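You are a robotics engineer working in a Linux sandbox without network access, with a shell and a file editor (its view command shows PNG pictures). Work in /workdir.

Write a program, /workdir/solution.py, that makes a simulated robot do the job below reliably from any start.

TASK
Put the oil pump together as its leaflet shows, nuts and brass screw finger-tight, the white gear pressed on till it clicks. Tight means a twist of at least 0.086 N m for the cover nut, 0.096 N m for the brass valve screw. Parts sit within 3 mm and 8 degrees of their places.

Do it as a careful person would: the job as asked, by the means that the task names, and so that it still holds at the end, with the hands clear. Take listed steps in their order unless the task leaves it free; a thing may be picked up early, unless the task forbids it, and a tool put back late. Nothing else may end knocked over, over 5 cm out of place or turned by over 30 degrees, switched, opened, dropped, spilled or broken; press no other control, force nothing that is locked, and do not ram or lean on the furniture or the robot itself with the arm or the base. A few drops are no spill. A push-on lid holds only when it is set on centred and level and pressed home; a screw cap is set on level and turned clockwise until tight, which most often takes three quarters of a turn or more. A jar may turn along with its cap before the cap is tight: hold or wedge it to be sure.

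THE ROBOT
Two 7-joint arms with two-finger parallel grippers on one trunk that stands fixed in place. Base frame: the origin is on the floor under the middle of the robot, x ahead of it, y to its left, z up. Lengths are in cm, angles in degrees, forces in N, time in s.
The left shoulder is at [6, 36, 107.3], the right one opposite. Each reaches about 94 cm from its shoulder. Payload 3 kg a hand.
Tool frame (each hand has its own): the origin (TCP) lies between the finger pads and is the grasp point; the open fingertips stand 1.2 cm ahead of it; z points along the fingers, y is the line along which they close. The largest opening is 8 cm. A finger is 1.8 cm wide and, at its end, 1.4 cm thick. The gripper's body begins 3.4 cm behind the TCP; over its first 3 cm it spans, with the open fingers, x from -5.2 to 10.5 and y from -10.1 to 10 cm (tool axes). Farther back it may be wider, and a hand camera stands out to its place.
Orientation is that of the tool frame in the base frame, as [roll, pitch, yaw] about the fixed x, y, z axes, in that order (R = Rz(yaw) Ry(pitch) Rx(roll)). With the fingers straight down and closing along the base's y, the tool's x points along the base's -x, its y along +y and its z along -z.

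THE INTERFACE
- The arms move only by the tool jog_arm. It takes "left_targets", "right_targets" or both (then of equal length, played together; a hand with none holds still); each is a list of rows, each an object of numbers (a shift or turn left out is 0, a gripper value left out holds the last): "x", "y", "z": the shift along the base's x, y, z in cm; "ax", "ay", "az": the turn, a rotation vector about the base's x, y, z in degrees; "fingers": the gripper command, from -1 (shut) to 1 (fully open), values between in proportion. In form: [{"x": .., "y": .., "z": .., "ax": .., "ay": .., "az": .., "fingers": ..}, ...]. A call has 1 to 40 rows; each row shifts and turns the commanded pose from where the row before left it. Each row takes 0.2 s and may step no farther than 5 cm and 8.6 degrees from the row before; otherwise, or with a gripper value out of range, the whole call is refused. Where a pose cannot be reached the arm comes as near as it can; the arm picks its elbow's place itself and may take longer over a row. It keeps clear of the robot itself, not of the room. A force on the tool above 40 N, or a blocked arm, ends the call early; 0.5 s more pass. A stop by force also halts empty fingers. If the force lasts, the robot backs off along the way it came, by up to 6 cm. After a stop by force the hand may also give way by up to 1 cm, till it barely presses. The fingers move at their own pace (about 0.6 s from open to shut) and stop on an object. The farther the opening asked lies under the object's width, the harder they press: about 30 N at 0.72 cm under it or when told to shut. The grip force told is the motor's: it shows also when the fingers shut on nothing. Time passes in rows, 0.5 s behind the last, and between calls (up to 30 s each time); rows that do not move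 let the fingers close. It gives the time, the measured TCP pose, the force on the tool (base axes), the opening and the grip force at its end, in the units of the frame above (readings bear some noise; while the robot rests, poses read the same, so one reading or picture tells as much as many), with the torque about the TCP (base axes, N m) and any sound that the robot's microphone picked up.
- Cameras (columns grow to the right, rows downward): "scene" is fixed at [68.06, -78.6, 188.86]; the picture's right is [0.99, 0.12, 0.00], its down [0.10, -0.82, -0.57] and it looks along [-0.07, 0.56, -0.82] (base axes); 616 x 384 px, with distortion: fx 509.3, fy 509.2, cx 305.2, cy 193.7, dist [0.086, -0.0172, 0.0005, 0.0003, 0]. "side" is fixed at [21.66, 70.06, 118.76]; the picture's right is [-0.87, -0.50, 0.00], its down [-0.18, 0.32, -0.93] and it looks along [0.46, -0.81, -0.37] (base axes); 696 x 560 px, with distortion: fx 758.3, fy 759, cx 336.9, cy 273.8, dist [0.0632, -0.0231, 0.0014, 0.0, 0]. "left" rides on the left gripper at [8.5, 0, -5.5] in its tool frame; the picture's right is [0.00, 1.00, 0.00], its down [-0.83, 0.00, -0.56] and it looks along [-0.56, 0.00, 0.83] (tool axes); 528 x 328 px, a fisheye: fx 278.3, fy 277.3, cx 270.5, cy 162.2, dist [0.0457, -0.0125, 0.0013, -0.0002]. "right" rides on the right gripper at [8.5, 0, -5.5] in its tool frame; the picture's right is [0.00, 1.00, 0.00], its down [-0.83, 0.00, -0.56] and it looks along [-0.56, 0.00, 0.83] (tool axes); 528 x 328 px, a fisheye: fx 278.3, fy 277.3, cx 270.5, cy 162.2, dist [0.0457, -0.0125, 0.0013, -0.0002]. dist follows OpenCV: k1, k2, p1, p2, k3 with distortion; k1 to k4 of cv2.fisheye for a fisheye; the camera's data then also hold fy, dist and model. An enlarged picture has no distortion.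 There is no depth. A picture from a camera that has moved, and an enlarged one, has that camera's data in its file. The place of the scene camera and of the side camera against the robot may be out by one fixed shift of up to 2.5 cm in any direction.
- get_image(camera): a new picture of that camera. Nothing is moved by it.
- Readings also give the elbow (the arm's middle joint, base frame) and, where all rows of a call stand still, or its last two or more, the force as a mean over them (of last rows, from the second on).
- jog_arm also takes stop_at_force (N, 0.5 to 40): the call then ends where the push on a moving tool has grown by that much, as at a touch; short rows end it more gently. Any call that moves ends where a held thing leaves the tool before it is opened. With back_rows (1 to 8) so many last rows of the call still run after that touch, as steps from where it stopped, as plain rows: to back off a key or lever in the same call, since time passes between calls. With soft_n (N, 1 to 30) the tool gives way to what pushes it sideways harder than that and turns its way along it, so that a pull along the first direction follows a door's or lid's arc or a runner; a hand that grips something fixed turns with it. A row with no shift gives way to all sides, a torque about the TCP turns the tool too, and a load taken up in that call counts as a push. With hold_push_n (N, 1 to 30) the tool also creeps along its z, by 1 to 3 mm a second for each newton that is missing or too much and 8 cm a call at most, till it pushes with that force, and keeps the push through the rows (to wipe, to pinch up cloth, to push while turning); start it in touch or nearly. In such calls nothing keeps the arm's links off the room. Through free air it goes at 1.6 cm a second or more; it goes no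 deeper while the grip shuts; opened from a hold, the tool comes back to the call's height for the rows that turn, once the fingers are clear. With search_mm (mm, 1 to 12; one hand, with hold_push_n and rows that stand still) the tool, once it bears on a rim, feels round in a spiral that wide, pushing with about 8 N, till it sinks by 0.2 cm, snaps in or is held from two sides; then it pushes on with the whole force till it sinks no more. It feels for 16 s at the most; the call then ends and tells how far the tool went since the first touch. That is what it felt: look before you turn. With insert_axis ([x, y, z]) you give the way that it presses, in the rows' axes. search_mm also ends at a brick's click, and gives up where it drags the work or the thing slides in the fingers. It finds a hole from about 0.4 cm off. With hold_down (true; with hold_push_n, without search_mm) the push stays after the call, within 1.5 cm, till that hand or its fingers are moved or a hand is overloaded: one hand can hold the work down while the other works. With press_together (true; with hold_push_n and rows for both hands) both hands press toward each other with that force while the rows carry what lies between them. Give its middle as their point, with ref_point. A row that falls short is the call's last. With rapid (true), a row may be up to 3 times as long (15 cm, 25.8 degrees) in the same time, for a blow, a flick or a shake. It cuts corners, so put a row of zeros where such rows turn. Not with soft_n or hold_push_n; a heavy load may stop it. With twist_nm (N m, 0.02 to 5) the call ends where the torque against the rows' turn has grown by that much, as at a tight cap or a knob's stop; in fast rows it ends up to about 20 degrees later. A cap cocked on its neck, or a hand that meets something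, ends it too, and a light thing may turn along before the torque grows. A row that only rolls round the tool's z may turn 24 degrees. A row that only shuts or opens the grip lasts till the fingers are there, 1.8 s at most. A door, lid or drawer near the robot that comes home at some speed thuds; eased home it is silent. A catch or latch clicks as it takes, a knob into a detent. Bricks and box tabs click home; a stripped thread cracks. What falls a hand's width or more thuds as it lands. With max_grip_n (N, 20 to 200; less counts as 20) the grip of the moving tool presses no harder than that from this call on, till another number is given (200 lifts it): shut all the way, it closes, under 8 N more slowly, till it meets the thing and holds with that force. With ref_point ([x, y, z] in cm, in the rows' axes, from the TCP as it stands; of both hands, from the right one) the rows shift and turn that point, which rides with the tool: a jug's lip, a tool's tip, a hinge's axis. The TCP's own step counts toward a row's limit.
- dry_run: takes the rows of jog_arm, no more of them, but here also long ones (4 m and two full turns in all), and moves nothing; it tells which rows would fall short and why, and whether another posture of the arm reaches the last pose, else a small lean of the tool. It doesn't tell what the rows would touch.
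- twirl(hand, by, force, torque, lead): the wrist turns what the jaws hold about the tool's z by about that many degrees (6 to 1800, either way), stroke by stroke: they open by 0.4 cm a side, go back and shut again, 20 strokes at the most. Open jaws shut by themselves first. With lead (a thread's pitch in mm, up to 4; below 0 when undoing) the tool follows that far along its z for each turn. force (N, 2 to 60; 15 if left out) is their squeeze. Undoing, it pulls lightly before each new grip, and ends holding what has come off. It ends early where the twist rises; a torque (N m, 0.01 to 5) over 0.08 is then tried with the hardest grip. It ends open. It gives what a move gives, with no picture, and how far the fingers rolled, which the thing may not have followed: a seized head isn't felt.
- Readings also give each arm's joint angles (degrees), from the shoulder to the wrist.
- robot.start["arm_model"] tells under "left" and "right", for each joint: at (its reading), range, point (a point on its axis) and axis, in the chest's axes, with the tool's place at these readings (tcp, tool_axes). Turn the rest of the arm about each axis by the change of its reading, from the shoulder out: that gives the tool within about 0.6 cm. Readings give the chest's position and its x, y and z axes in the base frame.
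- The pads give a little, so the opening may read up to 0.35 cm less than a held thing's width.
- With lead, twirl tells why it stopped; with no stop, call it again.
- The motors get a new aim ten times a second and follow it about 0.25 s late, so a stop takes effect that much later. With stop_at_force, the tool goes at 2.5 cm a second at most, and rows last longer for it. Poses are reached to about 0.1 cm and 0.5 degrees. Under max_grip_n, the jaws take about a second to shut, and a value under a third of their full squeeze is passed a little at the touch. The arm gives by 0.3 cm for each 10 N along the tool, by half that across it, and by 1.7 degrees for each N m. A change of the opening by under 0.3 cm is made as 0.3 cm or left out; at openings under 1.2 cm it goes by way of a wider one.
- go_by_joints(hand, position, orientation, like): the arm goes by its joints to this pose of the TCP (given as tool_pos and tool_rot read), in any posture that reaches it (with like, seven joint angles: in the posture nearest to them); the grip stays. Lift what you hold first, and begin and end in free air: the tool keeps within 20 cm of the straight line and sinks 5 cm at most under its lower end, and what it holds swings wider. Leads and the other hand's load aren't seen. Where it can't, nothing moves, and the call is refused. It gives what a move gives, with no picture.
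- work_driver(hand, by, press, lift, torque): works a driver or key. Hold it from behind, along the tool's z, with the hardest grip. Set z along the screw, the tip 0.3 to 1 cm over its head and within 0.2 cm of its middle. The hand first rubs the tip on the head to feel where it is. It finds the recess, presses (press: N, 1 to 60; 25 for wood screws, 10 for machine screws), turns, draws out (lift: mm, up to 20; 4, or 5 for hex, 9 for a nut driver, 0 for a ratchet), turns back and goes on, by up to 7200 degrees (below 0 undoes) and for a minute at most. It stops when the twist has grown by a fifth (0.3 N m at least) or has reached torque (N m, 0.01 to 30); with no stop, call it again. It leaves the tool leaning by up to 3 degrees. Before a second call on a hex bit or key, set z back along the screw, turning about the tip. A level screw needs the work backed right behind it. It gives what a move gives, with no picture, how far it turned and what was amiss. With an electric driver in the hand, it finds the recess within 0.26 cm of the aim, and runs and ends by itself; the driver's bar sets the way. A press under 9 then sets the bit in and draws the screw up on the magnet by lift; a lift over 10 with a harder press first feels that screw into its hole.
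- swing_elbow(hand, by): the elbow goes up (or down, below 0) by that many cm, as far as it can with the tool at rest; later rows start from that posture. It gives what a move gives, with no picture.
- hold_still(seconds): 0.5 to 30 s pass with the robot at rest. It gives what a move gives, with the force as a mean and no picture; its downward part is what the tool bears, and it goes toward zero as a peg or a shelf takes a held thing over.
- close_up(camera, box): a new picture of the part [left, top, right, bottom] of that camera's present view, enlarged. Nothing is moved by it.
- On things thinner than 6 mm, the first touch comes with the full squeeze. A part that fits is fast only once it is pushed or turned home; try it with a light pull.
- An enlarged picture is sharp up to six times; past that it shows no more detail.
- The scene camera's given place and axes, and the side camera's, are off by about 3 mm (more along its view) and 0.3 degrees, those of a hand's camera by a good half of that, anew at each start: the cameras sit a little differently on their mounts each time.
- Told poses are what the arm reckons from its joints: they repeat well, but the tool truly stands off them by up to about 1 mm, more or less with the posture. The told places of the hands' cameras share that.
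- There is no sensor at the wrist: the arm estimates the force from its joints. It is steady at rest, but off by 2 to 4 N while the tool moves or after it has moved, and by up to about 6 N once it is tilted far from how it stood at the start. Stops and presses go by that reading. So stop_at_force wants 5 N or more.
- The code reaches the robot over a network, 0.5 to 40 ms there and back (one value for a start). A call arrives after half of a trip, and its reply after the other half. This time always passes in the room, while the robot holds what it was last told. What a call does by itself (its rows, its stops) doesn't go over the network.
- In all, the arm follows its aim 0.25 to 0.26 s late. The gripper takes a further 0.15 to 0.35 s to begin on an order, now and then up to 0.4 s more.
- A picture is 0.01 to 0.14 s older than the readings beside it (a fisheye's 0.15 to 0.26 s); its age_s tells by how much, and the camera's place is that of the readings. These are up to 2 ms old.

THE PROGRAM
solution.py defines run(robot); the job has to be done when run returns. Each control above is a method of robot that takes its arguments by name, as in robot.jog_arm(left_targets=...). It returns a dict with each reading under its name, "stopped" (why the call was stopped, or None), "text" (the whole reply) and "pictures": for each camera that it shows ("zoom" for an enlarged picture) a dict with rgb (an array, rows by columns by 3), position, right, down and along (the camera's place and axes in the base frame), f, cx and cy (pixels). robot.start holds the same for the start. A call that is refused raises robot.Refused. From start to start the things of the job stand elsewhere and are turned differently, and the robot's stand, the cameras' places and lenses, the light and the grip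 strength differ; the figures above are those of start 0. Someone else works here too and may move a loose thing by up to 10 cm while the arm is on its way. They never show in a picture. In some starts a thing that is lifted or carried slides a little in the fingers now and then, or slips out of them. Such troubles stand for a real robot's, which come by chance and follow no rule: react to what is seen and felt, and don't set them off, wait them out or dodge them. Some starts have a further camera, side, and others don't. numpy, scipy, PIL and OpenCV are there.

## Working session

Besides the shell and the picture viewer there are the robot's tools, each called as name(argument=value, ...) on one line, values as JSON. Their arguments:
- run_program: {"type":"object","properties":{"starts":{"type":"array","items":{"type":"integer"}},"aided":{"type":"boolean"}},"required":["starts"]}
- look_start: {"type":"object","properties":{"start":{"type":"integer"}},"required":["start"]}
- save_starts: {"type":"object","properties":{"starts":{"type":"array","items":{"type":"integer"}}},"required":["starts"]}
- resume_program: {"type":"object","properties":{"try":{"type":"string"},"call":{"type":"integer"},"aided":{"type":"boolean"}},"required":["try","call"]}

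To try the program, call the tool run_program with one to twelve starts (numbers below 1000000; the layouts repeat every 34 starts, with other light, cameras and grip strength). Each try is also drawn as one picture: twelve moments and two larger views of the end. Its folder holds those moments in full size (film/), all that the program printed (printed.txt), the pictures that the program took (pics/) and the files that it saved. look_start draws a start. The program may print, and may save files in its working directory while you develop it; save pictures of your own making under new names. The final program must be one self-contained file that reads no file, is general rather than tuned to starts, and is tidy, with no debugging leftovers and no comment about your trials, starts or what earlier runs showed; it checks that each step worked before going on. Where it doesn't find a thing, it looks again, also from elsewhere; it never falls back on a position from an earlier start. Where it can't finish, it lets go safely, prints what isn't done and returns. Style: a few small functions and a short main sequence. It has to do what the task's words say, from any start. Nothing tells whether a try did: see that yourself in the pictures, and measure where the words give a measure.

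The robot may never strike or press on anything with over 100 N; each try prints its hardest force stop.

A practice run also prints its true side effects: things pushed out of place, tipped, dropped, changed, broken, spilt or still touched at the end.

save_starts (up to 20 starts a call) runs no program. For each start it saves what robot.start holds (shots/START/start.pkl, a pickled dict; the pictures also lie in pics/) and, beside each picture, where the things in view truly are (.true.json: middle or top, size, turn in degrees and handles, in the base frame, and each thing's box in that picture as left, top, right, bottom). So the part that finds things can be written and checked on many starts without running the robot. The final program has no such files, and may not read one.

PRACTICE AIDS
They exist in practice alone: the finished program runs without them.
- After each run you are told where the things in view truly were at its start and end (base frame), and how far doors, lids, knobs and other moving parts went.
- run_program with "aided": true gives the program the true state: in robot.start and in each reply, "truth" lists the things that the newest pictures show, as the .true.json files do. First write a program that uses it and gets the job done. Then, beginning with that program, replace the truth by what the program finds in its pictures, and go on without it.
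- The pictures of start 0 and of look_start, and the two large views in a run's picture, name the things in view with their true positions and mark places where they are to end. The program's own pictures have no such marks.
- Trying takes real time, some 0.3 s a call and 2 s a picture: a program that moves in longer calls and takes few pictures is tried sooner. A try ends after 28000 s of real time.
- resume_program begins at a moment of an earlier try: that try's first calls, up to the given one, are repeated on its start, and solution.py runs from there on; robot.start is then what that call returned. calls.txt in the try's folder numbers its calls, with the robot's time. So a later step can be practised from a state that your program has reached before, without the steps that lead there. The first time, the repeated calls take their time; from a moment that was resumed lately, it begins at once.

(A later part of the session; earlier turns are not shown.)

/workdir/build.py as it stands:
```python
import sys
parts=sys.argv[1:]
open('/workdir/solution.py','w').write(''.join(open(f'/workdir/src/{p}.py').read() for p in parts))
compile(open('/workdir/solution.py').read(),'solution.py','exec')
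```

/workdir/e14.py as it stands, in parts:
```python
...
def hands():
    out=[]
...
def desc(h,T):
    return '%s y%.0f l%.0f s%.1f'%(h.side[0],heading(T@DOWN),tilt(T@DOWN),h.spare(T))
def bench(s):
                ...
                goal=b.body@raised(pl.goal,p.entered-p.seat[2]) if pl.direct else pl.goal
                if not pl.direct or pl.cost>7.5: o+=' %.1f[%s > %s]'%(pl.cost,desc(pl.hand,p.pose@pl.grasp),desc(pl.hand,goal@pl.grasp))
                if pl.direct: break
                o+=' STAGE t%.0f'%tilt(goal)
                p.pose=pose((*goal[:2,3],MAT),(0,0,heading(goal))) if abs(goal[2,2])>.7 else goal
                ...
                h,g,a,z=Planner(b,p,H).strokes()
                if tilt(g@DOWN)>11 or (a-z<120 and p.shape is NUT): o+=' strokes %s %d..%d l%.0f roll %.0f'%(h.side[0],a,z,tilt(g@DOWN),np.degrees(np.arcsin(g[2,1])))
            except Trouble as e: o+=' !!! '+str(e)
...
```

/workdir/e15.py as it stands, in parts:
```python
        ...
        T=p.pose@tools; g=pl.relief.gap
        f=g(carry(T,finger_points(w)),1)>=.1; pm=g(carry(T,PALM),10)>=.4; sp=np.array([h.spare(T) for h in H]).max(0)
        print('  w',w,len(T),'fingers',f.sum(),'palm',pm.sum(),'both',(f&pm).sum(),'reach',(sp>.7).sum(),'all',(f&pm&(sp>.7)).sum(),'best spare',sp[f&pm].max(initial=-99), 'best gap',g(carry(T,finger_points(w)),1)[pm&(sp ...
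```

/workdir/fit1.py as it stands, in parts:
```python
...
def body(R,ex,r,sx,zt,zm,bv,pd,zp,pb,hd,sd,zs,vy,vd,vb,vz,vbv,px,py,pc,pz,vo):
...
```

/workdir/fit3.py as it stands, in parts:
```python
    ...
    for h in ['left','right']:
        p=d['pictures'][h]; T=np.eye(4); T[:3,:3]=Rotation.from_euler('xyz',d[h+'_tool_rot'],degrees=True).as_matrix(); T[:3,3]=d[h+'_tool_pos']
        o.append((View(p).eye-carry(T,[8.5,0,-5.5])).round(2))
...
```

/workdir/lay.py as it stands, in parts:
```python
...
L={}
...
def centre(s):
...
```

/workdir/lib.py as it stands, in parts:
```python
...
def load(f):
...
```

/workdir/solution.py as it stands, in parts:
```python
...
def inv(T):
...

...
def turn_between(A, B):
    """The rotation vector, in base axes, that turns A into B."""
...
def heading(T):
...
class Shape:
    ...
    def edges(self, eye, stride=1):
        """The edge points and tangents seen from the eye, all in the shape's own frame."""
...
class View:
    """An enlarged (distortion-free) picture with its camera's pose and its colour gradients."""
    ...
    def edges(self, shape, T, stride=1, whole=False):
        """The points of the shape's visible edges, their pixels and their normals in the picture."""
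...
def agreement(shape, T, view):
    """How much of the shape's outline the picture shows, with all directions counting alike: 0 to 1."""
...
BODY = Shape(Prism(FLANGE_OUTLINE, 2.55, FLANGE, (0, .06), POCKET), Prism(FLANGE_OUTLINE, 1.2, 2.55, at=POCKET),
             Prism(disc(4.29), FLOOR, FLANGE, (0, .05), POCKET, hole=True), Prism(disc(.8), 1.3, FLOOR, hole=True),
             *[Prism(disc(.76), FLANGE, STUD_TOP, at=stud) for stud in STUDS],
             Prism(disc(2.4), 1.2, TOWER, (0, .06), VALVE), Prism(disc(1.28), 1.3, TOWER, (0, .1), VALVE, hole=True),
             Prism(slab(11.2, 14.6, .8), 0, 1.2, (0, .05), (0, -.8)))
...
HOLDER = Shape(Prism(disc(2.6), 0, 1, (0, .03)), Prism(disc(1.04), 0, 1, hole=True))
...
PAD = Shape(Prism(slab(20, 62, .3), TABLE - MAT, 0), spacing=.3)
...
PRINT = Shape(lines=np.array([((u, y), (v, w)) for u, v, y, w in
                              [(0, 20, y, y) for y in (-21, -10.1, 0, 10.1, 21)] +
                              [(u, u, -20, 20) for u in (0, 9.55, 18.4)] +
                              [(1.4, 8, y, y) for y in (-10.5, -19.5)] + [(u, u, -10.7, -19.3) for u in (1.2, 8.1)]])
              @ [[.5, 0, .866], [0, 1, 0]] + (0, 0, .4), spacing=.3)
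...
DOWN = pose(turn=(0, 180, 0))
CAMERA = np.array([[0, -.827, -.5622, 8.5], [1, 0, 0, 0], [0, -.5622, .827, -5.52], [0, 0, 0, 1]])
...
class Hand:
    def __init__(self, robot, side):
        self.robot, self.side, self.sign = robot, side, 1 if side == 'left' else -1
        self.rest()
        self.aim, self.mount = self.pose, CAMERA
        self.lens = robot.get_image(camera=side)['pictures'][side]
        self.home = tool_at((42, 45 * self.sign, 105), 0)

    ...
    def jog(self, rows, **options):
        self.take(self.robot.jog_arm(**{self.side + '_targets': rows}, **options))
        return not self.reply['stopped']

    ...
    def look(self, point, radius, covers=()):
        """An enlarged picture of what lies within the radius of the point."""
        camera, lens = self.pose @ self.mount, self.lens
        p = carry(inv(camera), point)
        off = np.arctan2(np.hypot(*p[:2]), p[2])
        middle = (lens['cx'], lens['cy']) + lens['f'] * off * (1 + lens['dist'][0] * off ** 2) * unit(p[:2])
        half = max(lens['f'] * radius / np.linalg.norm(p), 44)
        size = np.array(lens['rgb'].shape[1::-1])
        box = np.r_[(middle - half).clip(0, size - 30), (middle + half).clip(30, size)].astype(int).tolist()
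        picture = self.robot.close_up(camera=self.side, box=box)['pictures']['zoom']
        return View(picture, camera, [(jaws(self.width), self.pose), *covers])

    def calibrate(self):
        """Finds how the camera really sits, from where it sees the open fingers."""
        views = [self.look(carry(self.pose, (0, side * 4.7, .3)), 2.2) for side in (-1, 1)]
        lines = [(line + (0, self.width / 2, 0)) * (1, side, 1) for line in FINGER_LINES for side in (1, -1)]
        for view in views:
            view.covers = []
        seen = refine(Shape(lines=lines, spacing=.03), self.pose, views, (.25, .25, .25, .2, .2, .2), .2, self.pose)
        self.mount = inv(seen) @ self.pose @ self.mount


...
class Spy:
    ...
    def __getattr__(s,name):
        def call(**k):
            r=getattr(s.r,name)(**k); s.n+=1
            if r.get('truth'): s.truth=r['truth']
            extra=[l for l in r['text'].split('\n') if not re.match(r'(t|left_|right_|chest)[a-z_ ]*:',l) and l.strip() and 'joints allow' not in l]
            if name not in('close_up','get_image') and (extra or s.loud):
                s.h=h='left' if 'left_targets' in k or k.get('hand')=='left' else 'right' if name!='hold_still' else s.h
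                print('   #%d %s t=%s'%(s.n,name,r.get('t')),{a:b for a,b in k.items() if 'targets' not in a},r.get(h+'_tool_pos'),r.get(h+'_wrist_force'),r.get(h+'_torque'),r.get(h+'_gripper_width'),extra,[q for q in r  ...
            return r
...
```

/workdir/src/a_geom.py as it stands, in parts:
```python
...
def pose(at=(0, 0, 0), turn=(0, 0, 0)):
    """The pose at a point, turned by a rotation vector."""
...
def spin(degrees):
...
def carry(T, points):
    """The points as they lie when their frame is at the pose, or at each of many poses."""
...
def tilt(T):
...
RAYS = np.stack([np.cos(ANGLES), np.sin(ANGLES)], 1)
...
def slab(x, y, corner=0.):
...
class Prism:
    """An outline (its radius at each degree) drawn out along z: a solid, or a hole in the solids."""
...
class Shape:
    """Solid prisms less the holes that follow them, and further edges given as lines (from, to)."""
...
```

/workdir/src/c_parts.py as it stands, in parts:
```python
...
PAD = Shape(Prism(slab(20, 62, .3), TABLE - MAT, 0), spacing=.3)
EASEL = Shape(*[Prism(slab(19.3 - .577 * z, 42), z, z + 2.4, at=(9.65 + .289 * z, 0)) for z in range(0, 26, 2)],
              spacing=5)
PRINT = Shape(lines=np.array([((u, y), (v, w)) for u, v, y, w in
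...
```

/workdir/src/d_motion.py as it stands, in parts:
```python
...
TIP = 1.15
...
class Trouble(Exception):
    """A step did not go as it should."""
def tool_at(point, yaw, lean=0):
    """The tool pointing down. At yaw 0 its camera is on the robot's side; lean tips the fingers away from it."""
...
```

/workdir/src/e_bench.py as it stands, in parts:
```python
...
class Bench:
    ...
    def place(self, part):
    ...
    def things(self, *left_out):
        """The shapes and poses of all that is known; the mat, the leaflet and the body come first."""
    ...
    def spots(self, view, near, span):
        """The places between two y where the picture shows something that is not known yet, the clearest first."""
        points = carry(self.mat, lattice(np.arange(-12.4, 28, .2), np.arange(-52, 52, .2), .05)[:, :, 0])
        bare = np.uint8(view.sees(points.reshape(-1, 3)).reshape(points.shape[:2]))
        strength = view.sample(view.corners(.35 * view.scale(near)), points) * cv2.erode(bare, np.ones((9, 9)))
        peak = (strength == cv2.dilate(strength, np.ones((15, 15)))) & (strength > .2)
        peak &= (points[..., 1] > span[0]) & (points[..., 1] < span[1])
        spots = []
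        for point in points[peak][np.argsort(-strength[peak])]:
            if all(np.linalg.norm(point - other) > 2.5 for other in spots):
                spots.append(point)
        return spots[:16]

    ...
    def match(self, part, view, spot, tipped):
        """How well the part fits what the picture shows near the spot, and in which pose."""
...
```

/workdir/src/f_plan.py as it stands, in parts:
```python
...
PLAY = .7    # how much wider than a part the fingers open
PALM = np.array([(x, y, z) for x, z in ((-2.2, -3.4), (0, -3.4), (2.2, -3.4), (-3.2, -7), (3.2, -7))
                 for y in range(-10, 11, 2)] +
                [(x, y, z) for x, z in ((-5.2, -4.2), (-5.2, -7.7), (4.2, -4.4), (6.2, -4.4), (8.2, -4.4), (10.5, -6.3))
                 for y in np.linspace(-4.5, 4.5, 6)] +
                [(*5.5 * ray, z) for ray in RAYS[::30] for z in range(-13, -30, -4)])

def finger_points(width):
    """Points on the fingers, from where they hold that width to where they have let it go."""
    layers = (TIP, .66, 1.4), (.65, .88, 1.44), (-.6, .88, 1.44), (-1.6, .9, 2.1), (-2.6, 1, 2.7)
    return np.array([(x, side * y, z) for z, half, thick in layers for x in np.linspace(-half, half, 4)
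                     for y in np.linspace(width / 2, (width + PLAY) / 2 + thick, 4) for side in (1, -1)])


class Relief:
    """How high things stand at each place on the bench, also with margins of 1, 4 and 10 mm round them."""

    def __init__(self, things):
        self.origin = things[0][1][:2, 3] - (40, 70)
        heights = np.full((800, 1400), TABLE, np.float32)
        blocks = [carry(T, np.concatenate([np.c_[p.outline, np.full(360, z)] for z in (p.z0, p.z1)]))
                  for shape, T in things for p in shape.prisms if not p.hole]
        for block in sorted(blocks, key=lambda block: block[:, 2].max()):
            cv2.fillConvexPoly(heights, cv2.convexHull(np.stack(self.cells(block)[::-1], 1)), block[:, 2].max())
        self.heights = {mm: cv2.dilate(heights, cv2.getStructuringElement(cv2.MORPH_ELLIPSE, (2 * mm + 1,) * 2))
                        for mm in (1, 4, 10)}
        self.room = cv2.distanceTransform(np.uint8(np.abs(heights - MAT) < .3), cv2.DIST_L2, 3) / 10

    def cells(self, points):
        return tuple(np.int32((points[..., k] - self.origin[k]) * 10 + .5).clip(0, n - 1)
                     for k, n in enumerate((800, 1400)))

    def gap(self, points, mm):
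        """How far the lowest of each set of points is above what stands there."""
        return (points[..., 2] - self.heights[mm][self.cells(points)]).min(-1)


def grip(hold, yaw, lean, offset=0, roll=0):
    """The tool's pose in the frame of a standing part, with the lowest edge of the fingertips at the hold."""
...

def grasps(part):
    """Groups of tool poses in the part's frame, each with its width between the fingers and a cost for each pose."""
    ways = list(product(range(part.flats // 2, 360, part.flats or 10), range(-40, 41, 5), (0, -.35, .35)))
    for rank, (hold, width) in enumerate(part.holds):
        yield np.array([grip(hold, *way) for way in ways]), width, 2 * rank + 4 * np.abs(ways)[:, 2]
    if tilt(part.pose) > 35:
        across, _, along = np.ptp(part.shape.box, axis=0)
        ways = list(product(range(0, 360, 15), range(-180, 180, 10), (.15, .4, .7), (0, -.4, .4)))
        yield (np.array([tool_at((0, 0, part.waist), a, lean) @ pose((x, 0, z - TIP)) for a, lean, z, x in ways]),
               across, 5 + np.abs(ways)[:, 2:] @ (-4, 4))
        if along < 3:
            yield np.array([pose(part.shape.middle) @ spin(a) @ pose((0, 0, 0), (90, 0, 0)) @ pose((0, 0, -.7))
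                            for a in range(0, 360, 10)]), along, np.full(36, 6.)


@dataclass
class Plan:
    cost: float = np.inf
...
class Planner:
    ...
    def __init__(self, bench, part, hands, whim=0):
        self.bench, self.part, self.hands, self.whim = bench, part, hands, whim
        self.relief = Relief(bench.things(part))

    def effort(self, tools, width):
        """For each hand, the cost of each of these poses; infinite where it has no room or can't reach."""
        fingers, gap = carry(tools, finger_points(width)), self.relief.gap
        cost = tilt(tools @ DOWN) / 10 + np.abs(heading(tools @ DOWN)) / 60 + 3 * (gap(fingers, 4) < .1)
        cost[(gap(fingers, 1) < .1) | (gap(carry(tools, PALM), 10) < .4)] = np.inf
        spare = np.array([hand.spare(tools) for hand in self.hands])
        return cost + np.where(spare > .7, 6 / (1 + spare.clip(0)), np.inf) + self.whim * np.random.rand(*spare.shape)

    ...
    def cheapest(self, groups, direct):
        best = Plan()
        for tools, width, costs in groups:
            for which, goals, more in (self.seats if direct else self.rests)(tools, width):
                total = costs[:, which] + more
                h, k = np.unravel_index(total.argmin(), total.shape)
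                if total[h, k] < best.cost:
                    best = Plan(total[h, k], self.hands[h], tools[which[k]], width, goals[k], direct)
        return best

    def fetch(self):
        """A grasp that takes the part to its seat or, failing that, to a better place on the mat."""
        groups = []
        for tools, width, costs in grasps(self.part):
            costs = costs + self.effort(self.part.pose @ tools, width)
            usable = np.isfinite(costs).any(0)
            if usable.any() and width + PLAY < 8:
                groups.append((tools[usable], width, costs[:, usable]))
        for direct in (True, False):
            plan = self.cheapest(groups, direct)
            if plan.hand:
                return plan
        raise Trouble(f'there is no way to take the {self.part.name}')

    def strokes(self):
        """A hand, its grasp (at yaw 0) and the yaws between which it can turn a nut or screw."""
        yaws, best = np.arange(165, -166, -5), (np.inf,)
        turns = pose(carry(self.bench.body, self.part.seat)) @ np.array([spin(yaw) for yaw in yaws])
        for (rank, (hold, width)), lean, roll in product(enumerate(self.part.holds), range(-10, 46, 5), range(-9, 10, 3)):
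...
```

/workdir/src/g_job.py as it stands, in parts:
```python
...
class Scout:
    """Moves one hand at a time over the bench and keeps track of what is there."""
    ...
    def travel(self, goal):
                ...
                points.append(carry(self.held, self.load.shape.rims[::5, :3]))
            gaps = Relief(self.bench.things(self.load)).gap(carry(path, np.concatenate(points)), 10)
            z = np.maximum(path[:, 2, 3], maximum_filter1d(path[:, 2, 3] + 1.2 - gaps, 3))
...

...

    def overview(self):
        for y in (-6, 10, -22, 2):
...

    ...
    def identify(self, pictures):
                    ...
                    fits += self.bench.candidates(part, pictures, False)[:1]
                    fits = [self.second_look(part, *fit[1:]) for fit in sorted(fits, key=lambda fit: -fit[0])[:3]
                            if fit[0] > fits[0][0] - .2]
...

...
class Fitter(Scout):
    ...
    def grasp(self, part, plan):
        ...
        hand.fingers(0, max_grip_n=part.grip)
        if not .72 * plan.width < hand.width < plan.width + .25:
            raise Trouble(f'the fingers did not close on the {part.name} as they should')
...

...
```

View /workdir/v/a.png

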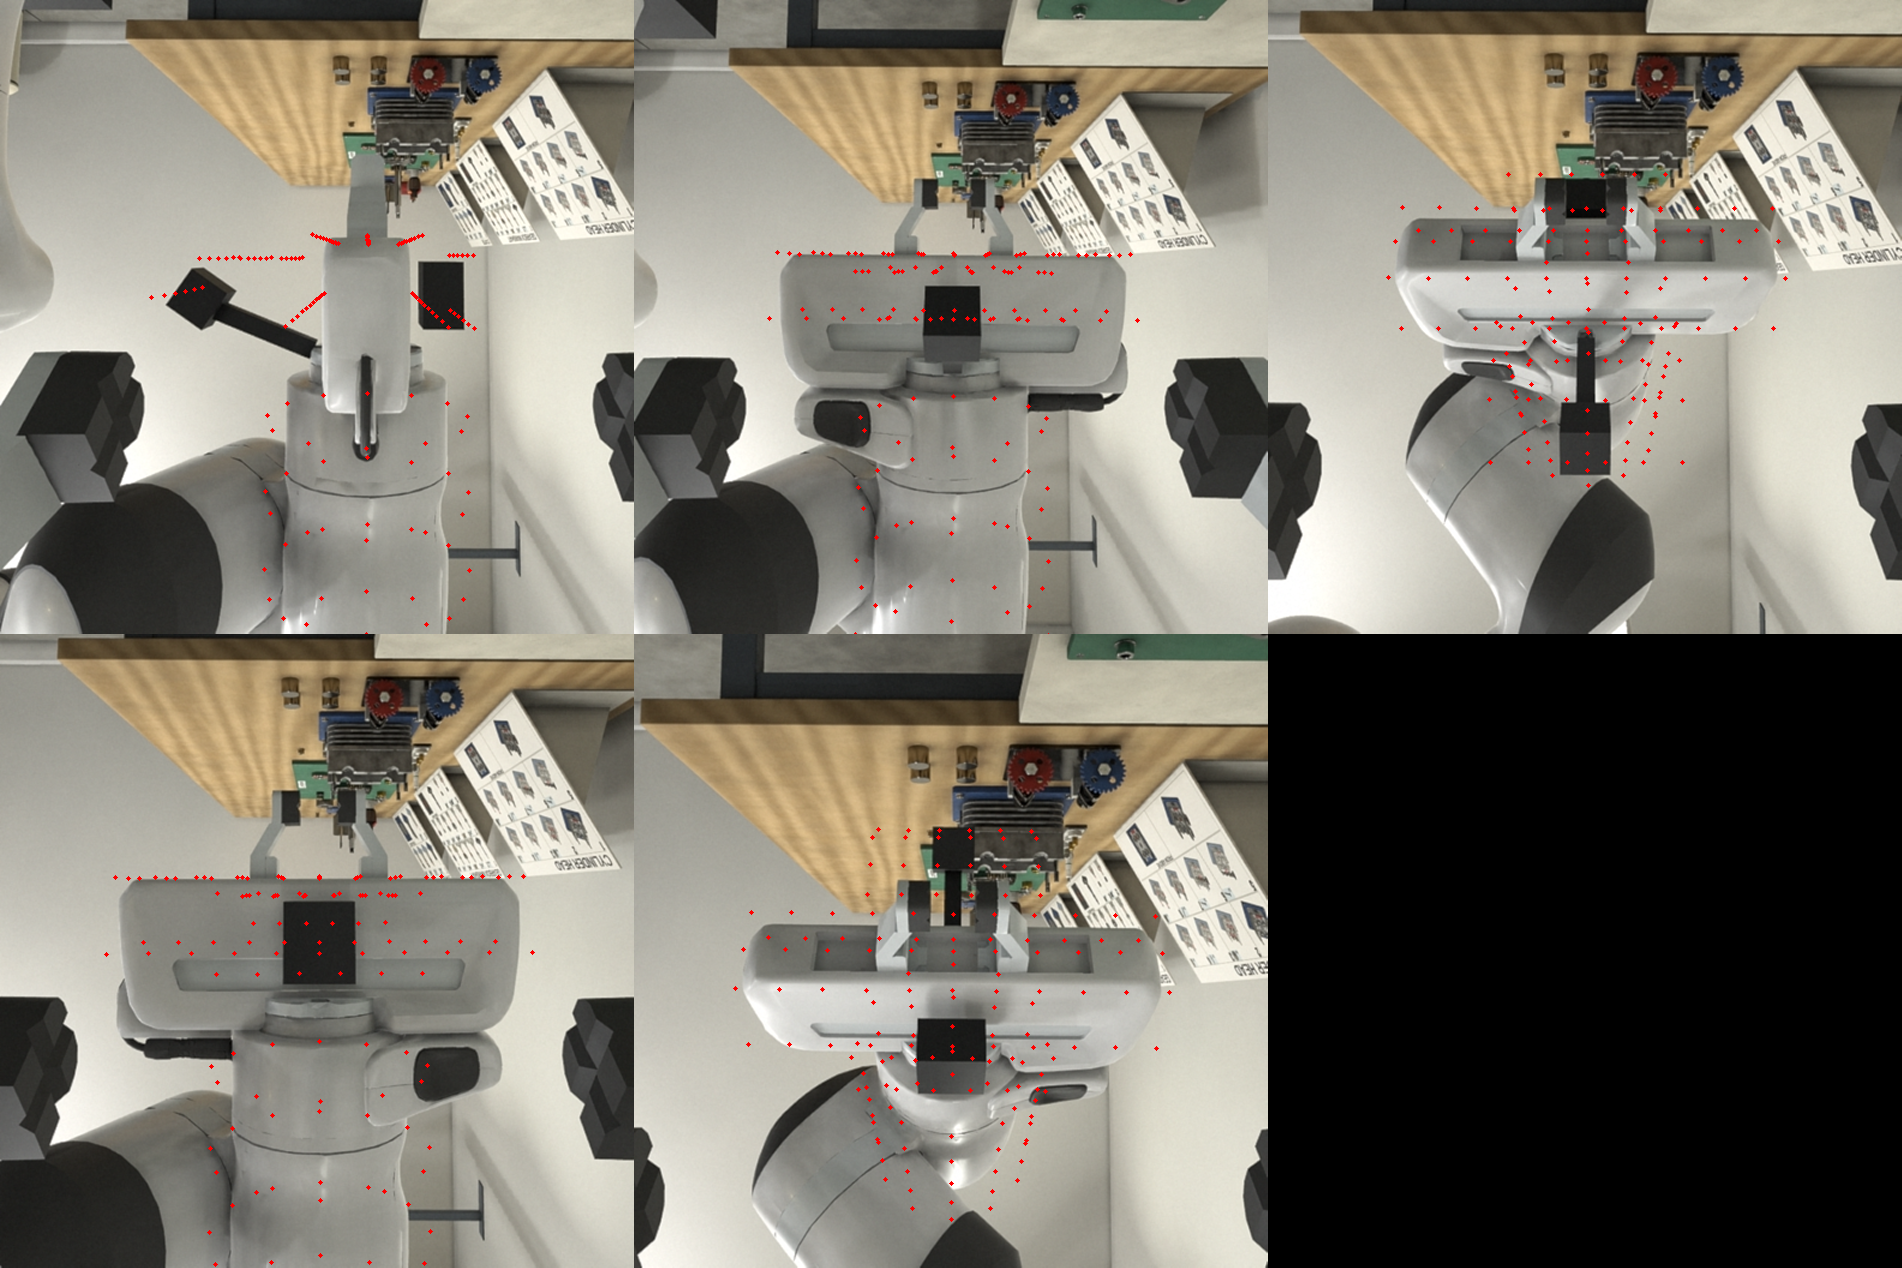

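```bash
cd /workdir && python3 - <<'EOF'
p='src/f_plan.py'; s=open(p).read()
a=s.index('PALM = '); b=s.index('def finger_points')
s=s[:a]+'''PALM = np.array([(x, y, z) for x, z in ((-2, -3.4), (0, -3.4), (2, -3.4), (-2.2, -7), (2.2, -7), (-3, -14), (3, -14))
                 for y in range(-10, 11, 2)] +
                [(x, y, z) for x, z in ((-5.2, -7.7), (-5.2, -4.2), (-3.5, -4.2), (4.5, -8.3), (6.7, -6.2), (8.2, -4.4),
                                        (9.4, -5.3), (10.5, -6.3)) for y in (-1.6, 0, 1.6)] +
                [(*4.8 * ray, z) for ray in RAYS[::30] for z in range(-12, -30, -4)])


'''+s[b:]
s=s.replace('''    """How high things stand at each place on the bench, also with margins of 1, 4 and 10 mm round them."""''','''    """How high things stand at each place on the bench, in cells of a millimetre."""''')
s=s.replace('''        self.heights = {mm: cv2.dilate(heights, cv2.getStructuringElement(cv2.MORPH_ELLIPSE, (2 * mm + 1,) * 2))
                        for mm in (1, 4, 10)}
''','''        self.heights = {0: heights}
''')
s=s.replace('''        """How far the lowest of each set of points is above what stands there."""
''','''        """How far the lowest of each set of points is above all that stands within so many millimetres."""
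        if mm not in self.heights:
            kernel = cv2.getStructuringElement(cv2.MORPH_ELLIPSE, (2 * mm + 1, 2 * mm + 1))
            self.heights[mm] = cv2.dilate(self.heights[0], kernel)
''')
a=s.index('def grasps'); b=s.index('@dataclass\nclass Plan')
s=s[:a]+'''def grasps(part):
    """Groups of tool poses in the part's frame, each with its width between the fingers and a cost for each pose."""
    across, _, along = np.ptp(part.shape.box, axis=0)
    kinds = [(hold, width, part.flats or 10, 2 * rank) for rank, (hold, width) in enumerate(part.holds)]
    for hold, width, every, cost in kinds + [(part.holds[0][0], 1.2 * part.holds[0][1], 10, 7)] * bool(part.flats):
        ways = np.array(list(product(range(part.flats // 2, 360, every), range(-40, 41, 5), (0, -.35, .35))))
        yield np.array([grip(hold, *way) for way in ways]), width, cost + 4 * np.abs(ways[:, 2])
    if tilt(part.pose) > 35:
        level = np.degrees(np.arctan2(part.pose[2, 1], part.pose[2, 0]))
        ways = np.array(list(product((0, 180), (0, -12, 12), range(-180, 180, 5), (.15, .4, .7), (0, -.35, .35, -.65, .65))))
        yield (np.array([tool_at((0, 0, part.waist), level + side + roll, lean) @ pose((offset, 0, deep - TIP))
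                         for side, roll, lean, deep, offset in ways]), across, 7 + np.abs(ways) @ (0, .2, 0, -4, 5))
        yield np.array([pose(part.shape.middle) @ spin(a) @ pose(turn=(90, 0, 0)) @ pose((0, 0, -.7))
                        for a in range(0, 360, 10)]), along, np.full(36, 8.)


'''+s[b:]
s=s.replace("gap(carry(tools, PALM), 10) < .4","gap(carry(tools, PALM), 7) < .4").replace("spare > .7, 6 /","spare > .5, 8 /")
open(p,'w').write(s)
p='src/c_parts.py'; s=open(p).read()
s=s.replace('''EASEL = Shape(*[Prism(slab(19.3 - .577 * z, 42), z, z + 2.4, at=(9.65 + .289 * z, 0)) for z in range(0, 26, 2)],
              spacing=5)''','''EASEL = Shape(*[Prism(slab(19.3 - .577 * z, 42), z, z + 1.4, at=(9.65 + .289 * z, 0)) for z in range(26)], spacing=5)''')
open(p,'w').write(s)
p='src/g_job.py'; s=open(p).read()
s=s.replace("np.concatenate(points)), 10)","np.concatenate(points)), 12)").replace(".72 * plan.width",".68 * plan.width")
open(p,'w').write(s)
p='src/e_bench.py'; s=open(p).read()
s=s.replace("np.arange(-52, 52, .2)","np.arange(-48, 48, .2)")
open(p,'w').write(s)
EOF
sed -i 's/PALM),10)/PALM),7)/; s/sp>.7/sp>.5/g' e15.py; sed -i "s/pl.cost>7.5/pl.cost>9/; s/if tilt(g@DOWN)>11 or (a-z<120 and p.shape is NUT)/if tilt(g@DOWN)>26/; s/sep='.n   ' if out else ' '/sep=' | '/" e14.py
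(timeout 550 python3 e14.py $(seq 0 16) > o1 2>&1 & timeout 550 python3 e14.py $(seq 17 33) > o2 2>&1; wait; cat o1 o2)
```

```text
0 | [75.7 -4.2] | 9s | er nut: 49.7[r y150 l12 s4.6 > r y0 l15 s7.1] STAGE t90 22.7[r y0 l25 s19.0 > r y-90 l45 s12.2] STAGE t20
1 | [75.7 -4.2] | 7s
2 | [80.7  5.8] | 7s | er nut: 9.2[r y-7 l15 s10.8 > r y30 l15 s3.2] | er nut: 14.3[r y-3 l35 s17.6 > r y40 l35 s1.5] |  screw: 13.4[l y-22 l30 s1.7 > l y-40 l30 s6.5] strokes r 85..25 l35 roll 0
3 | [75.7 -9.2] | 7s |  rotor: 11.4[l y-24 l20 s3.2 > l y2 l20 s2.8] | er nut: 12.7[r y-61 l5 s5.1 > r y20 l5 s4.0]
4 | [70.7 -9.2] | 7s |  screw: 9.2[l y-6 l15 s16.2 > l y-50 l15 s3.8]
5 | [ 70.7 -14.2] | 8s
6 | [70.7 -4.2] | 10s
7 | [ 80.7 -14.2] | 17s |  rotor: 52.0[l y-137 l19 s0.7 > l y-0 l5 s4.2] STAGE t100 20.0[r y-0 l35 s12.2 > r y-90 l45 s10.6] STAGE t20 | shaft: 12.9[r y20 l40 s1.2 > r y20 l40 s13.1] | er nut: 16.6[r y38 l35 s8.9 > r y20 l35 s9.0] | lunger: 3.5[l y-4 l5 s4.4 > l y-0 l5 s7.3] STAGE t0
8 | [75.7 -4.2] | 10s |  screw: 9.8[l y-15 l20 s9.2 > l y-40 l20 s3.8]
9 | [70.7 -4.2] | 8s |  rotor: 10.6[l y89 l0 s21.1 > l y-15 l0 s4.3]
10 | [80.7 -9.2] | 8s |  rotor: 9.7[l y-2 l30 s12.0 > l y-26 l30 s2.0] |  rotor: 12.4[l y-19 l25 s4.3 > l y-45 l25 s0.7] | shaft: 9.9[l y-20 l30 s10.7 > l y-20 l30 s2.1] | er nut: 17.2[r y31 l30 s0.6 > r y20 l30 s7.0] | lunger: 15.6[l y-1 l40 s14.1 > l y-50 l40 s0.7]
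11 | [75.7 -4.2] | 6s | er nut: 10.1[r y16 l5 s24.7 > r y20 l5 s9.3] |  screw: 9.9[l y4 l20 s6.5 > l y-40 l20 s3.8]
12 | [70.7 -9.2] | 9s
13 | [80.7 -9.2] | 7s |  rotor: 12.6[r y68 l30 s1.1 > r y45 l30 s9.0] | shaft: 9.9[l y-20 l30 s10.7 > l y-20 l30 s2.1] | er nut: 9.3[r y14 l15 s16.7 > r y30 l15 s2.8] | lunger: !!! there is no way to take the relief plunger |  screw: 11.0[r y37 l25 s1.4 > r y70 l25 s7.4]
14 | [70.7 -4.2] | 10s
15 | [80.7  5.8] | 7s |  rotor: 13.1[l y34 l10 s4.3 > l y-5 l10 s3.2] | er nut: 16.1[r y65 l35 s5.7 > r y40 l35 s1.5] |  screw: 11.3[l y44 l20 s3.6 > l y-40 l20 s4.1] strokes r 85..25 l35 roll 0
16 | [70.7 -4.2] | 8s
17 | [75.7 -9.2] | 9s | er nut: 9.2[r y41 l10 s2.8 > r y20 l10 s6.0]
18 | [ 80.7 -14.2] | 14s |  rotor: 4.6[l y-44 l5 s5.1 > l y-0 l5 s4.1] STAGE t0 |  rotor: !!! there is no way to take the inner rotor | shaft: 12.9[r y20 l40 s1.2 > r y20 l40 s13.1] | lunger: 3.2[l y-3 l5 s10.0 > l y-0 l5 s4.5] STAGE t0
19 | [75.7 -4.2] | 7s | cover: ?
20 | [75.7 -4.2] | 8s |  screw: 9.9[l y24 l20 s10.2 > l y-40 l20 s3.8]
21 | [75.7 -9.2] | 8s | lunger: 9.7[l y3 l25 s7.9 > l y-60 l25 s1.9] |  screw: 10.2[r y5 l30 s2.1 > r y60 l30 s14.1]
22 | [75.7 -4.2] | 8s |  rotor: 11.4[l y-22 l10 s2.8 > l y-40 l10 s3.2] | er nut: 9.3[r y20 l15 s4.3 > r y20 l15 s5.8] |  screw: 9.7[l y-26 l20 s17.9 > l y-40 l20 s3.8]
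23 | [70.7 -9.2] | 8s |  rotor: 10.1[l y-27 l5 s4.2 > l y-136 l5 s1.4] |  rotor: 19.1[l y-13 l35 s22.5 > l y45 l45 s7.8] STAGE t170
24 | [65.7 -4.2] | 9s | lunger: 20.7[l y73 l35 s8.9 > l y-0 l35 s26.7] STAGE t160
25 | [65.7 -9.2] | 8s
26 | [75.7 -4.2] | 9s
27 | [75.7 -9.2] | 9s | er nut: 17.7[r y39 l35 s2.8 > r y20 l35 s12.2]
28 | [80.7 -9.2] | 9s |  rotor: 10.0[r y-5 l25 s1.4 > r y-26 l25 s6.3] |  rotor: 14.0[l y-19 l35 s10.9 > l y-45 l35 s2.5] | shaft: 9.9[l y-20 l30 s10.7 > l y-20 l30 s2.1] | er nut: 9.8[r y-21 l15 s8.7 > r y30 l15 s2.8]
29 | [80.7 -9.2] | 7s | shaft: 9.9[l y-20 l30 s10.7 > l y-20 l30 s2.1] | er nut: 9.1[r y4 l15 s15.2 > r y30 l15 s2.8]
30 | [80.7  0.8] | 8s | er nut: 23.6[r y10 l30 s23.2 > r y-90 l45 s7.3] STAGE t20 12.1[r y6 l30 s14.4 > r y30 l30 s3.0] | spring: 9.3[l y-16 l25 s10.5 > l y-60 l25 s2.5] |  screw: 11.7[l y2 l25 s7.0 > l y-0 l25 s2.6]
31 | [70.7 -4.2] | 10s | er nut: 23.0[l y2 l35 s23.8 > l y45 l45 s9.7] STAGE t20
32 | [80.7  5.8] | 9s |  rotor: 12.2[r y19 l35 s7.4 > r y50 l35 s3.6] |  rotor: 10.0[l y-26 l19 s16.2 > l y-135 l30 s3.0] | cover: 9.3[r y78 l25 s18.2 > r y10 l25 s2.3] | er nut: 9.4[r y13 l15 s9.7 > r y30 l15 s3.2] | er nut: 10.6[l y16 l20 s8.2 > l y0 l20 s2.8] |  screw: 10.5[l y72 l15 s16.1 > l y-40 l15 s2.7] strokes r 85..25 l35 roll 0
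33 | [70.7 -4.2] | 9s
```

```bash
cd /workdir && python3 e15.py 13:7 18:1 10:7 7:1; python3 -c "
import lay
for s in (18,): print([(t['name'],t['centre']) for t in lay.L[s]])"
```

```text
13 relief plunger [86.4  1.5 75.2] yaw 39.0 tilt 0.0 rel mat [ 8.9 11.5  0. ] axis [0. 0. 1.]
   near valve screw [-3.2  0.4  0. ]
  w 1.2 1836 fingers 904 palm 36 both 36 reach 73 all 0 best spare 0.11142052319337381 best gap -99.0
  w 1.2 1836 fingers 988 palm 42 both 42 reach 77 all 0 best spare 0.4900730889168443 best gap -99.0
18 inner rotor [89.1 13.3 74. ] yaw -14.0 tilt 0.0 rel mat [11.6 28.3 -1.2] axis [0. 0. 1.]
  w 2.3 204 fingers 0 palm 3 both 0 reach 8 all 0 best spare -99.0 best gap -99.0
  w 2.76 1632 fingers 158 palm 325 both 8 reach 69 all 0 best spare -9.0 best gap -0.724996948242179
10 relief plunger [78.3 16.7 75.2] yaw 139.0 tilt 0.0 rel mat [ 0.8 26.7  0. ] axis [0. 0. 1.]
  w 1.2 1836 fingers 1518 palm 1768 both 1459 reach 1038 all 792 best spare 14.226065097848284 best gap 1.2249787151481115
  w 1.2 1836 fingers 1836 palm 1809 both 1809 reach 1038 all 1036 best spare 14.695841491191537 best gap 1.5749787151481058
7 inner rotor [88.26 16.55 75.12] yaw 86.4 tilt 89.9 rel mat [10.762 31.545 -0.079] axis [0.75  0.662 0.001]
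  w 2.3 204 fingers 48 palm 2 both 2 reach 0 all 0 best spare -17.508320240986905 best gap -99.0
  w 2.76 1632 fingers 76 palm 4 both 4 reach 0 all 0 best spare -15.53981518726593 best gap -99.0
  w 2.8352530755679184 6480 fingers 1248 palm 760 both 385 reach 568 all 4 best spare 1.3635904395143967 best gap 0.3221346253672692
  w 1.4 36 fingers 0 palm 0 both 0 reach 9 all 0 best spare -99.0 best gap -99.0
[('outer rotor', [80.5, 20.1, 74.7]), ('inner rotor', [89.1, 13.3, 74.7]), ('pump shaft', [82.0, 11.5, 78.3]), ('pump cover', [70.9, -49.0, 75.5]), ('relief plunger', [75.7, 20.1, 74.9]), ('blue relief spring', [75.7, 2.5, 76.1]), ('cover nut', [79.2, -29.1, 75.7]), ('cover nut', [65.9, -7.2, 74.5]), ('white drive gear', [84.3, -43.2, 75.9]), ('brass valve screw', [72.5, 9.3, 76.1])]
```

```bash
cd /workdir && python3 - <<'EOF'
p='src/f_plan.py'; s=open(p).read()
a=s.index('PALM = '); b=s.index('def finger_points')
s=s[:a]+'''PALM = np.array([(x, y, z) for x, z in ((-2, -3.4), (0, -3.4), (2, -3.4), (-2.2, -7), (2.2, -7), (-3, -14), (3, -14))
                 for y in np.linspace(-10, 10, 14)] +
                [(x, y, z) for x, z in ((-5.2, -7.7), (-5.2, -4.2), (-3.5, -4.2)) for y in (-1.6, 0, 1.6)] +
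                [(x, y, z) for x, z in ((6.9, -6.2), (8.2, -4.4), (9.4, -5.3), (10.5, -6.3)) for y in (-1.2, 0, 1.2)] +
                [(4, 0, -8.6), (5.5, 0, -7.8)] + [(*4.8 * ray, z) for ray in RAYS[::30] for z in range(-12, -30, -4)])
OFFSETS = 0, -.35, .35, -.65, .65    # of the part from the middle of the pads


'''+s[b:]
s=s.replace("range(-40, 41, 5), (0, -.35, .35))))","range(-40, 41, 5), OFFSETS)))").replace("cost + 4 * np.abs(ways[:, 2])","cost + 14 * ways[:, 2] ** 2")
s=s.replace("(.15, .4, .7), (0, -.35, .35, -.65, .65))))","(.15, .4, .7), OFFSETS)))")
s=s.replace("self.relief = Relief(bench.things(part))","self.relief, self.margin = Relief(bench.things(part)), 7")
s=s.replace("gap(carry(tools, PALM), 7) < .4","gap(carry(tools, PALM), self.margin) < self.margin / 18").replace("spare > .5, 8 /","spare > self.margin / 10, 8 /")
a=s.index('    def fetch'); b=s.index('    def strokes')
s=s[:a]+'''    def fetch(self):
        """A grasp that takes the part to its seat or, failing that, to a better place on the mat."""
        for self.margin in (7, 3):
            groups = []
            for tools, width, costs in grasps(self.part):
                costs = costs + self.effort(self.part.pose @ tools, width)
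                usable = np.isfinite(costs).any(0)
                if usable.any() and width + PLAY < 8:
                    groups.append((tools[usable], width, costs[:, usable]))
            for direct in (True, False):
                plan = self.cheapest(groups, direct)
                if plan.hand:
                    return plan
        raise Trouble(f'there is no way to take the {self.part.name}')

'''+s[b:]
s=s.replace('''        for tools, width, costs in groups:
            for which''','''        for tools, width, costs in groups:
            hopeful = costs.min(0) < best.cost
            tools, costs = tools[hopeful], costs[:, hopeful]
            for which''').replace("for which, goals, more in (self.seats if direct else self.rests)(tools, width):","for which, goals, more in (self.seats if direct else self.rests)(tools, width) if len(tools) else ():")
open(p,'w').write(s)
EOF
(timeout 550 python3 e14.py 13 10 7 0 > o1 2>&1 & timeout 550 python3 e14.py 18 2 27 15 > o2 2>&1; wait; cat o1 o2)
```

```text
13 | [80.7 -9.2] | 7s |  rotor: 12.6[r y68 l30 s1.1 > r y45 l30 s9.0] | shaft: 9.9[l y-20 l30 s10.7 > l y-20 l30 s2.1] | er nut: 9.3[r y14 l15 s16.7 > r y30 l15 s2.8] | lunger: 15.2[r y29 l35 s0.7 > r y30 l35 s12.3] |  screw: 11.0[r y37 l25 s1.4 > r y70 l25 s7.4]
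10 | [80.7 -9.2] | 8s |  rotor: 9.7[l y-2 l30 s12.0 > l y-26 l30 s2.0] |  rotor: 18.0[l y-19 l30 s4.8 > l y-45 l30 s1.2] | shaft: 9.9[l y-20 l30 s10.7 > l y-20 l30 s2.1] | er nut: 15.6[r y31 l35 s1.1 > r y20 l35 s7.6] | lunger: 17.3[l y-41 l40 s13.8 > l y-50 l40 s0.9]
7 | [ 80.7 -14.2] | 17s |  rotor: 54.2[l y-136 l23 s1.1 > l y-0 l5 s4.5] STAGE t105 20.5[r y-0 l40 s12.7 > r y-90 l45 s10.6] STAGE t20 | shaft: 12.9[r y20 l40 s1.2 > r y20 l40 s13.1] | er nut: 16.8[r y48 l35 s8.0 > r y20 l35 s9.0] | lunger: 3.5[l y-4 l5 s4.4 > l y-0 l5 s7.3] STAGE t0
0 | [75.7 -4.2] | 9s | er nut: 49.7[r y150 l12 s4.6 > r y0 l15 s7.1] STAGE t90 22.7[r y0 l25 s19.0 > r y-90 l45 s12.2] STAGE t20
18 | [ 80.7 -14.2] | 21s |  rotor: 4.6[l y-44 l5 s5.1 > l y-0 l5 s4.1] STAGE t0 |  rotor: 27.2[l y-19 l25 s0.5 > l y0 l25 s9.1] STAGE t0 | shaft: 12.9[r y20 l40 s1.2 > r y20 l40 s13.1] | lunger: 3.2[l y-3 l5 s10.0 > l y-0 l5 s4.5] STAGE t0
2 | [80.7  5.8] | 10s | er nut: 9.2[r y-7 l15 s10.8 > r y30 l15 s3.2] | er nut: 14.3[r y-3 l35 s17.6 > r y40 l35 s1.5] |  screw: 13.6[l y-22 l30 s1.9 > l y-60 l30 s5.5] strokes r 85..25 l35 roll 0
27 | [75.7 -9.2] | 8s | er nut: 17.7[r y39 l35 s2.8 > r y20 l35 s12.2]
15 | [80.7  5.8] | 7s |  rotor: 13.1[l y34 l10 s4.3 > l y-5 l10 s3.2] | er nut: 16.1[r y65 l35 s5.7 > r y40 l35 s1.5] |  screw: 11.6[l y44 l20 s3.6 > l y-40 l20 s4.1] strokes r 85..25 l35 roll 0
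```

```bash
cd /workdir && cat > src/t_dev.py <<'EOF'


import pickle, time, re, os, traceback, functools
np.set_printoptions(precision=3, suppress=True, linewidth=200)
LOG=open('log.txt','w',buffering=1); ST=dict(n=0,t=0,k=0,depth=0,last=None,t0=time.time())
RESUME=None
def log(*a): print('#%d t%.0f r%.0f'%(ST['n'],ST['t'],time.time()-ST['t0']),' '*ST['depth'],*a,file=LOG)
def P(T): return 'None' if T is None else '%s h%.1f t%.1f'%(T[:3,3].round(2),heading(T),tilt(T))
def PT(T): return '%s y%.0f l%.0f'%(T[:3,3].round(2),heading(T@DOWN),tilt(T@DOWN))
def keep(view,name,items=(),raw=True):
    im=view.rgb[:,:,::-1].copy()
    for (shape,T),col in zip(items,((0,0,255),(255,0,255),(0,255,255))*9):
        if T is None: continue
        cov=view.covers; view.covers=[c for c in cov if c[0] is not shape]
        for u in view.edges(shape,T)[1]: cv2.circle(im,tuple(np.rint(u*8).astype(int).tolist()),4,col,-1,cv2.LINE_AA,3)
        view.covers=cov
    ST['k']+=1; f='%04d_%d_%s'%(ST['n'],ST['k'],name.replace(' ','_'))
    cv2.imwrite(f+'.jpg',im)
    pickle.dump(dict(png=cv2.imencode('.png',view.rgb)[1],f=view.f,cx=view.centre[0],cy=view.centre[1],camera=view.camera,poses=[T for s,T in items],tool=view.covers[0][1] if view.covers else None),open(f+'.pkl','wb'))
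class Spy:
    def __init__(s,robot): s.r=robot; s.start=robot.start; s.Refused=robot.Refused
    def __getattr__(s,name):
        def call(**k):
            r=getattr(s.r,name)(**k); ST['n']+=1; ST['t']=r.get('t',ST['t'])
            extra=[l for l in r['text'].split('\n') if not re.match(r'(t|left_|right_|chest)[a-z_ ]*:',l) and l.strip() and 'joints allow' not in l]
            if name not in('close_up','get_image'):
                h='left' if 'left_targets' in k else 'right'
                line=' '.join(map(str,(name,h[0],len(k.get(h+'_targets',())),{a:b for a,b in k.items() if 'targets' not in a},r.get(h+'_tool_pos'),r.get(h+'_tool_rot'),'F',r.get(h+'_wrist_force'),'T',r.get(h+'_torque'),'w',r.get(h+'_gripper_width'),r.get(h+'_joint angles'),extra)))
                print('#%d t%.1f'%(ST['n'],ST['t']),line,file=CALLS)
                if extra: log('   !',name,r.get(h+'_tool_pos'),r.get(h+'_wrist_force'),extra)
            return r
        return call
CALLS=open('moves.txt','w',buffering=1)
def trace(cls,name,after=None,before=None):
    f=getattr(cls,name)
    def g(self,*a,**k):
        pre=before(self,*a) if before else None
        ST['depth']+=1
        try: r=f(self,*a,**k)
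        except Trouble as e:
            if not hasattr(e,'seen'):
                e.seen=1; log('TROUBLE in',name,e)
                if ST['last']: keep(ST['last'],'trouble')
            raise
        finally: ST['depth']-=1
        if after: after(self,r,pre,*a)
        return r
    setattr(cls,name,g)
def _last(self,r,pre,*a): ST['last']=r
trace(Hand,'look',_last)
def _ag(shape,T,v):
    cov=v.covers; v.covers=[c for c in cov if c[0] is not shape]; a=agreement(shape,T,v); v.covers=cov; return '%.2f'%a
trace(Hand,'calibrate',lambda s,r,p:log('mount',s.side,(s.mount@inv(CAMERA))[:3,3],turn_between(CAMERA,s.mount)))
trace(Scout,'survey',lambda s,r,p:[log('found',q.name,P(q.pose),q.pose is not None and (keep(q.view,'found',[(q.shape,q.pose)]) or _ag(q.shape,q.pose,q.view))) for q in s.bench.parts if not q.fitted],lambda s:log('survey'))
trace(Scout,'overview',lambda s,r,p:(log('overview',P(s.bench.mat),P(s.bench.body),P(s.bench.easel)),keep(ST['last'],'wide',[(PAD,s.bench.mat),(BODY,s.bench.body),(PRINT,s.bench.easel)])))
trace(Scout,'second_look',lambda s,r,p,part,T,v:(log('second',part.name,P(T),'>',P(r[1]),'%.2f'%r[0]),keep(r[2],'second',[(part.shape,r[1])])))
trace(Scout,'inspect',lambda s,r,p,part:(log('inspect',part.name,P(part.pose),part.pose[:3,3]-p[:3,3],r,_ag(part.shape,part.pose,part.view)),keep(part.view,'inspect',[(part.shape,part.pose)])),lambda s,part:part.pose)
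trace(Planner,'fetch',lambda s,r,p:log('plan %.1f'%r.cost,r.hand.side,'direct' if r.direct else 'STAGE t%.0f'%tilt(r.goal),'w%.1f'%r.width,PT(s.part.pose@r.grasp),'>',PT((s.bench.body@r.goal if r.direct else r.goal)@r.grasp),'margin',s.margin))
trace(Planner,'strokes',lambda s,r,p:log('strokes',r[0].side,PT(r[1]),r[2:]))
trace(Fitter,'grasp',lambda s,r,p,part,plan:(log('grasped w',s.hand.width,'two-view',(s.hand.pose@s.held)[:3,3]-p[:3,3],_ag(part.shape,s.hand.pose@s.held,ST['last'])),keep(ST['last'],'grasp',[(part.shape,s.hand.pose@s.held)])),lambda s,part,plan:part.pose)
trace(Fitter,'watch',lambda s,r,p,*a:(log('watch held',s.held[:3,3]-p[0][:3,3],turn_between(p[0],s.held).round(1),_ag(s.load.shape,s.hand.pose@s.held,r),'body',P(s.bench.body),s.bench.body[:3,3]-p[1][:3,3],_ag(BODY,s.bench.body,r)),keep(r,'watch',[(s.load.shape,s.hand.pose@s.held),(BODY,s.bench.body)])),lambda s,*a:(s.held,s.bench.body))
trace(Fitter,'lower',lambda s,r,p,d:log('lower %.2f short %.2f'%(d,r),'foot',P(inv(s.bench.body)@s.hand.pose@s.held),s.hand.reply[s.hand.side+'_wrist_force']))
trace(Fitter,'press',lambda s,r,p,part:log('pressed',P(inv(s.bench.body)@s.hand.pose@s.held)))
trace(Fitter,'turn',lambda s,r,p,part,a,w:r and log('TIGHT',P(part.pose),w,s.hand.width,s.hand.reply[s.hand.side+'_torque']))
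trace(Fitter,'measure',lambda s,r,p,part,*a:(log('measure',part.name,P(p[0]),'>',P(part.pose),'%.2f'%r[0],'body',s.bench.body[:3,3]-p[1][:3,3],'%.1f'%heading(s.bench.body)),keep(r[1],'measure',[(part.shape,s.bench.place(part)),(BODY,s.bench.body)])),lambda s,part,*a:(part.pose,s.bench.body))
def _snap(s,part):
    b=s.bench; log('==== step',b.parts.index(part),part.name,'tries',s.tries)
    pickle.dump(dict(n=ST['n'],mat=b.mat,body=b.body,easel=b.easel,fix=[T for _,T in b.fixtures],parts=[(q.pose,q.fitted,q.view and (dict(rgb=q.view.rgb,f=q.view.f,cx=q.view.centre[0],cy=q.view.centre[1]),q.view.camera) if q.pose is not None and tilt(q.pose)>4 else None) for q in b.parts],mounts=[h.mount for h in s.hands],hand=s.hands.index(s.hand),step=b.parts.index(part)),open('state_%d.pkl'%ST['n'],'wb'))
trace(Fitter,'fit',None,_snap)
def _resume(s,robot):
    d=pickle.load(open(RESUME,'rb')); s.hands=[Hand(robot,x) for x in('left','right')]; s.hand=s.hands[d['hand']]; s.load=s.held=None; s.tries=0
    b=s.bench=Bench(); b.mat,b.body,b.easel=d['mat'],d['body'],d['easel']; b.fixtures=[(HOLDER,T) for T in d['fix']]
    for h,m in zip(s.hands,d['mounts']): h.mount=m
    for q,(T,f,v) in zip(b.parts,d['parts']): q.pose,q.fitted,q.view=T,f,v and View(*v)
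    f=Fitter.fit; Fitter.fit=lambda s,part: f(s,part) if b.parts.index(part)>=d['step'] else None
_run=run
def run(robot):
    if RESUME: Scout.__init__=_resume; ST['n']=int(RESUME.split('_')[-1][:-4])
    try: _run(Spy(robot))
    except Exception: log(traceback.format_exc()); print(traceback.format_exc()[-700:])
    log('END')
EOF
cat > mk.sh <<'EOF'
#!/bin/bash
cd /workdir; python3 build.py a_geom b_vision c_parts c2_list d_motion e_bench f_plan g_job t_dev
[ -n "$1" ] && sed -i "s|^RESUME=None|RESUME='/workdir/$1'|" solution.py
true
EOF
chmod +x mk.sh; ./mk.sh
```

```text
(no output)
```

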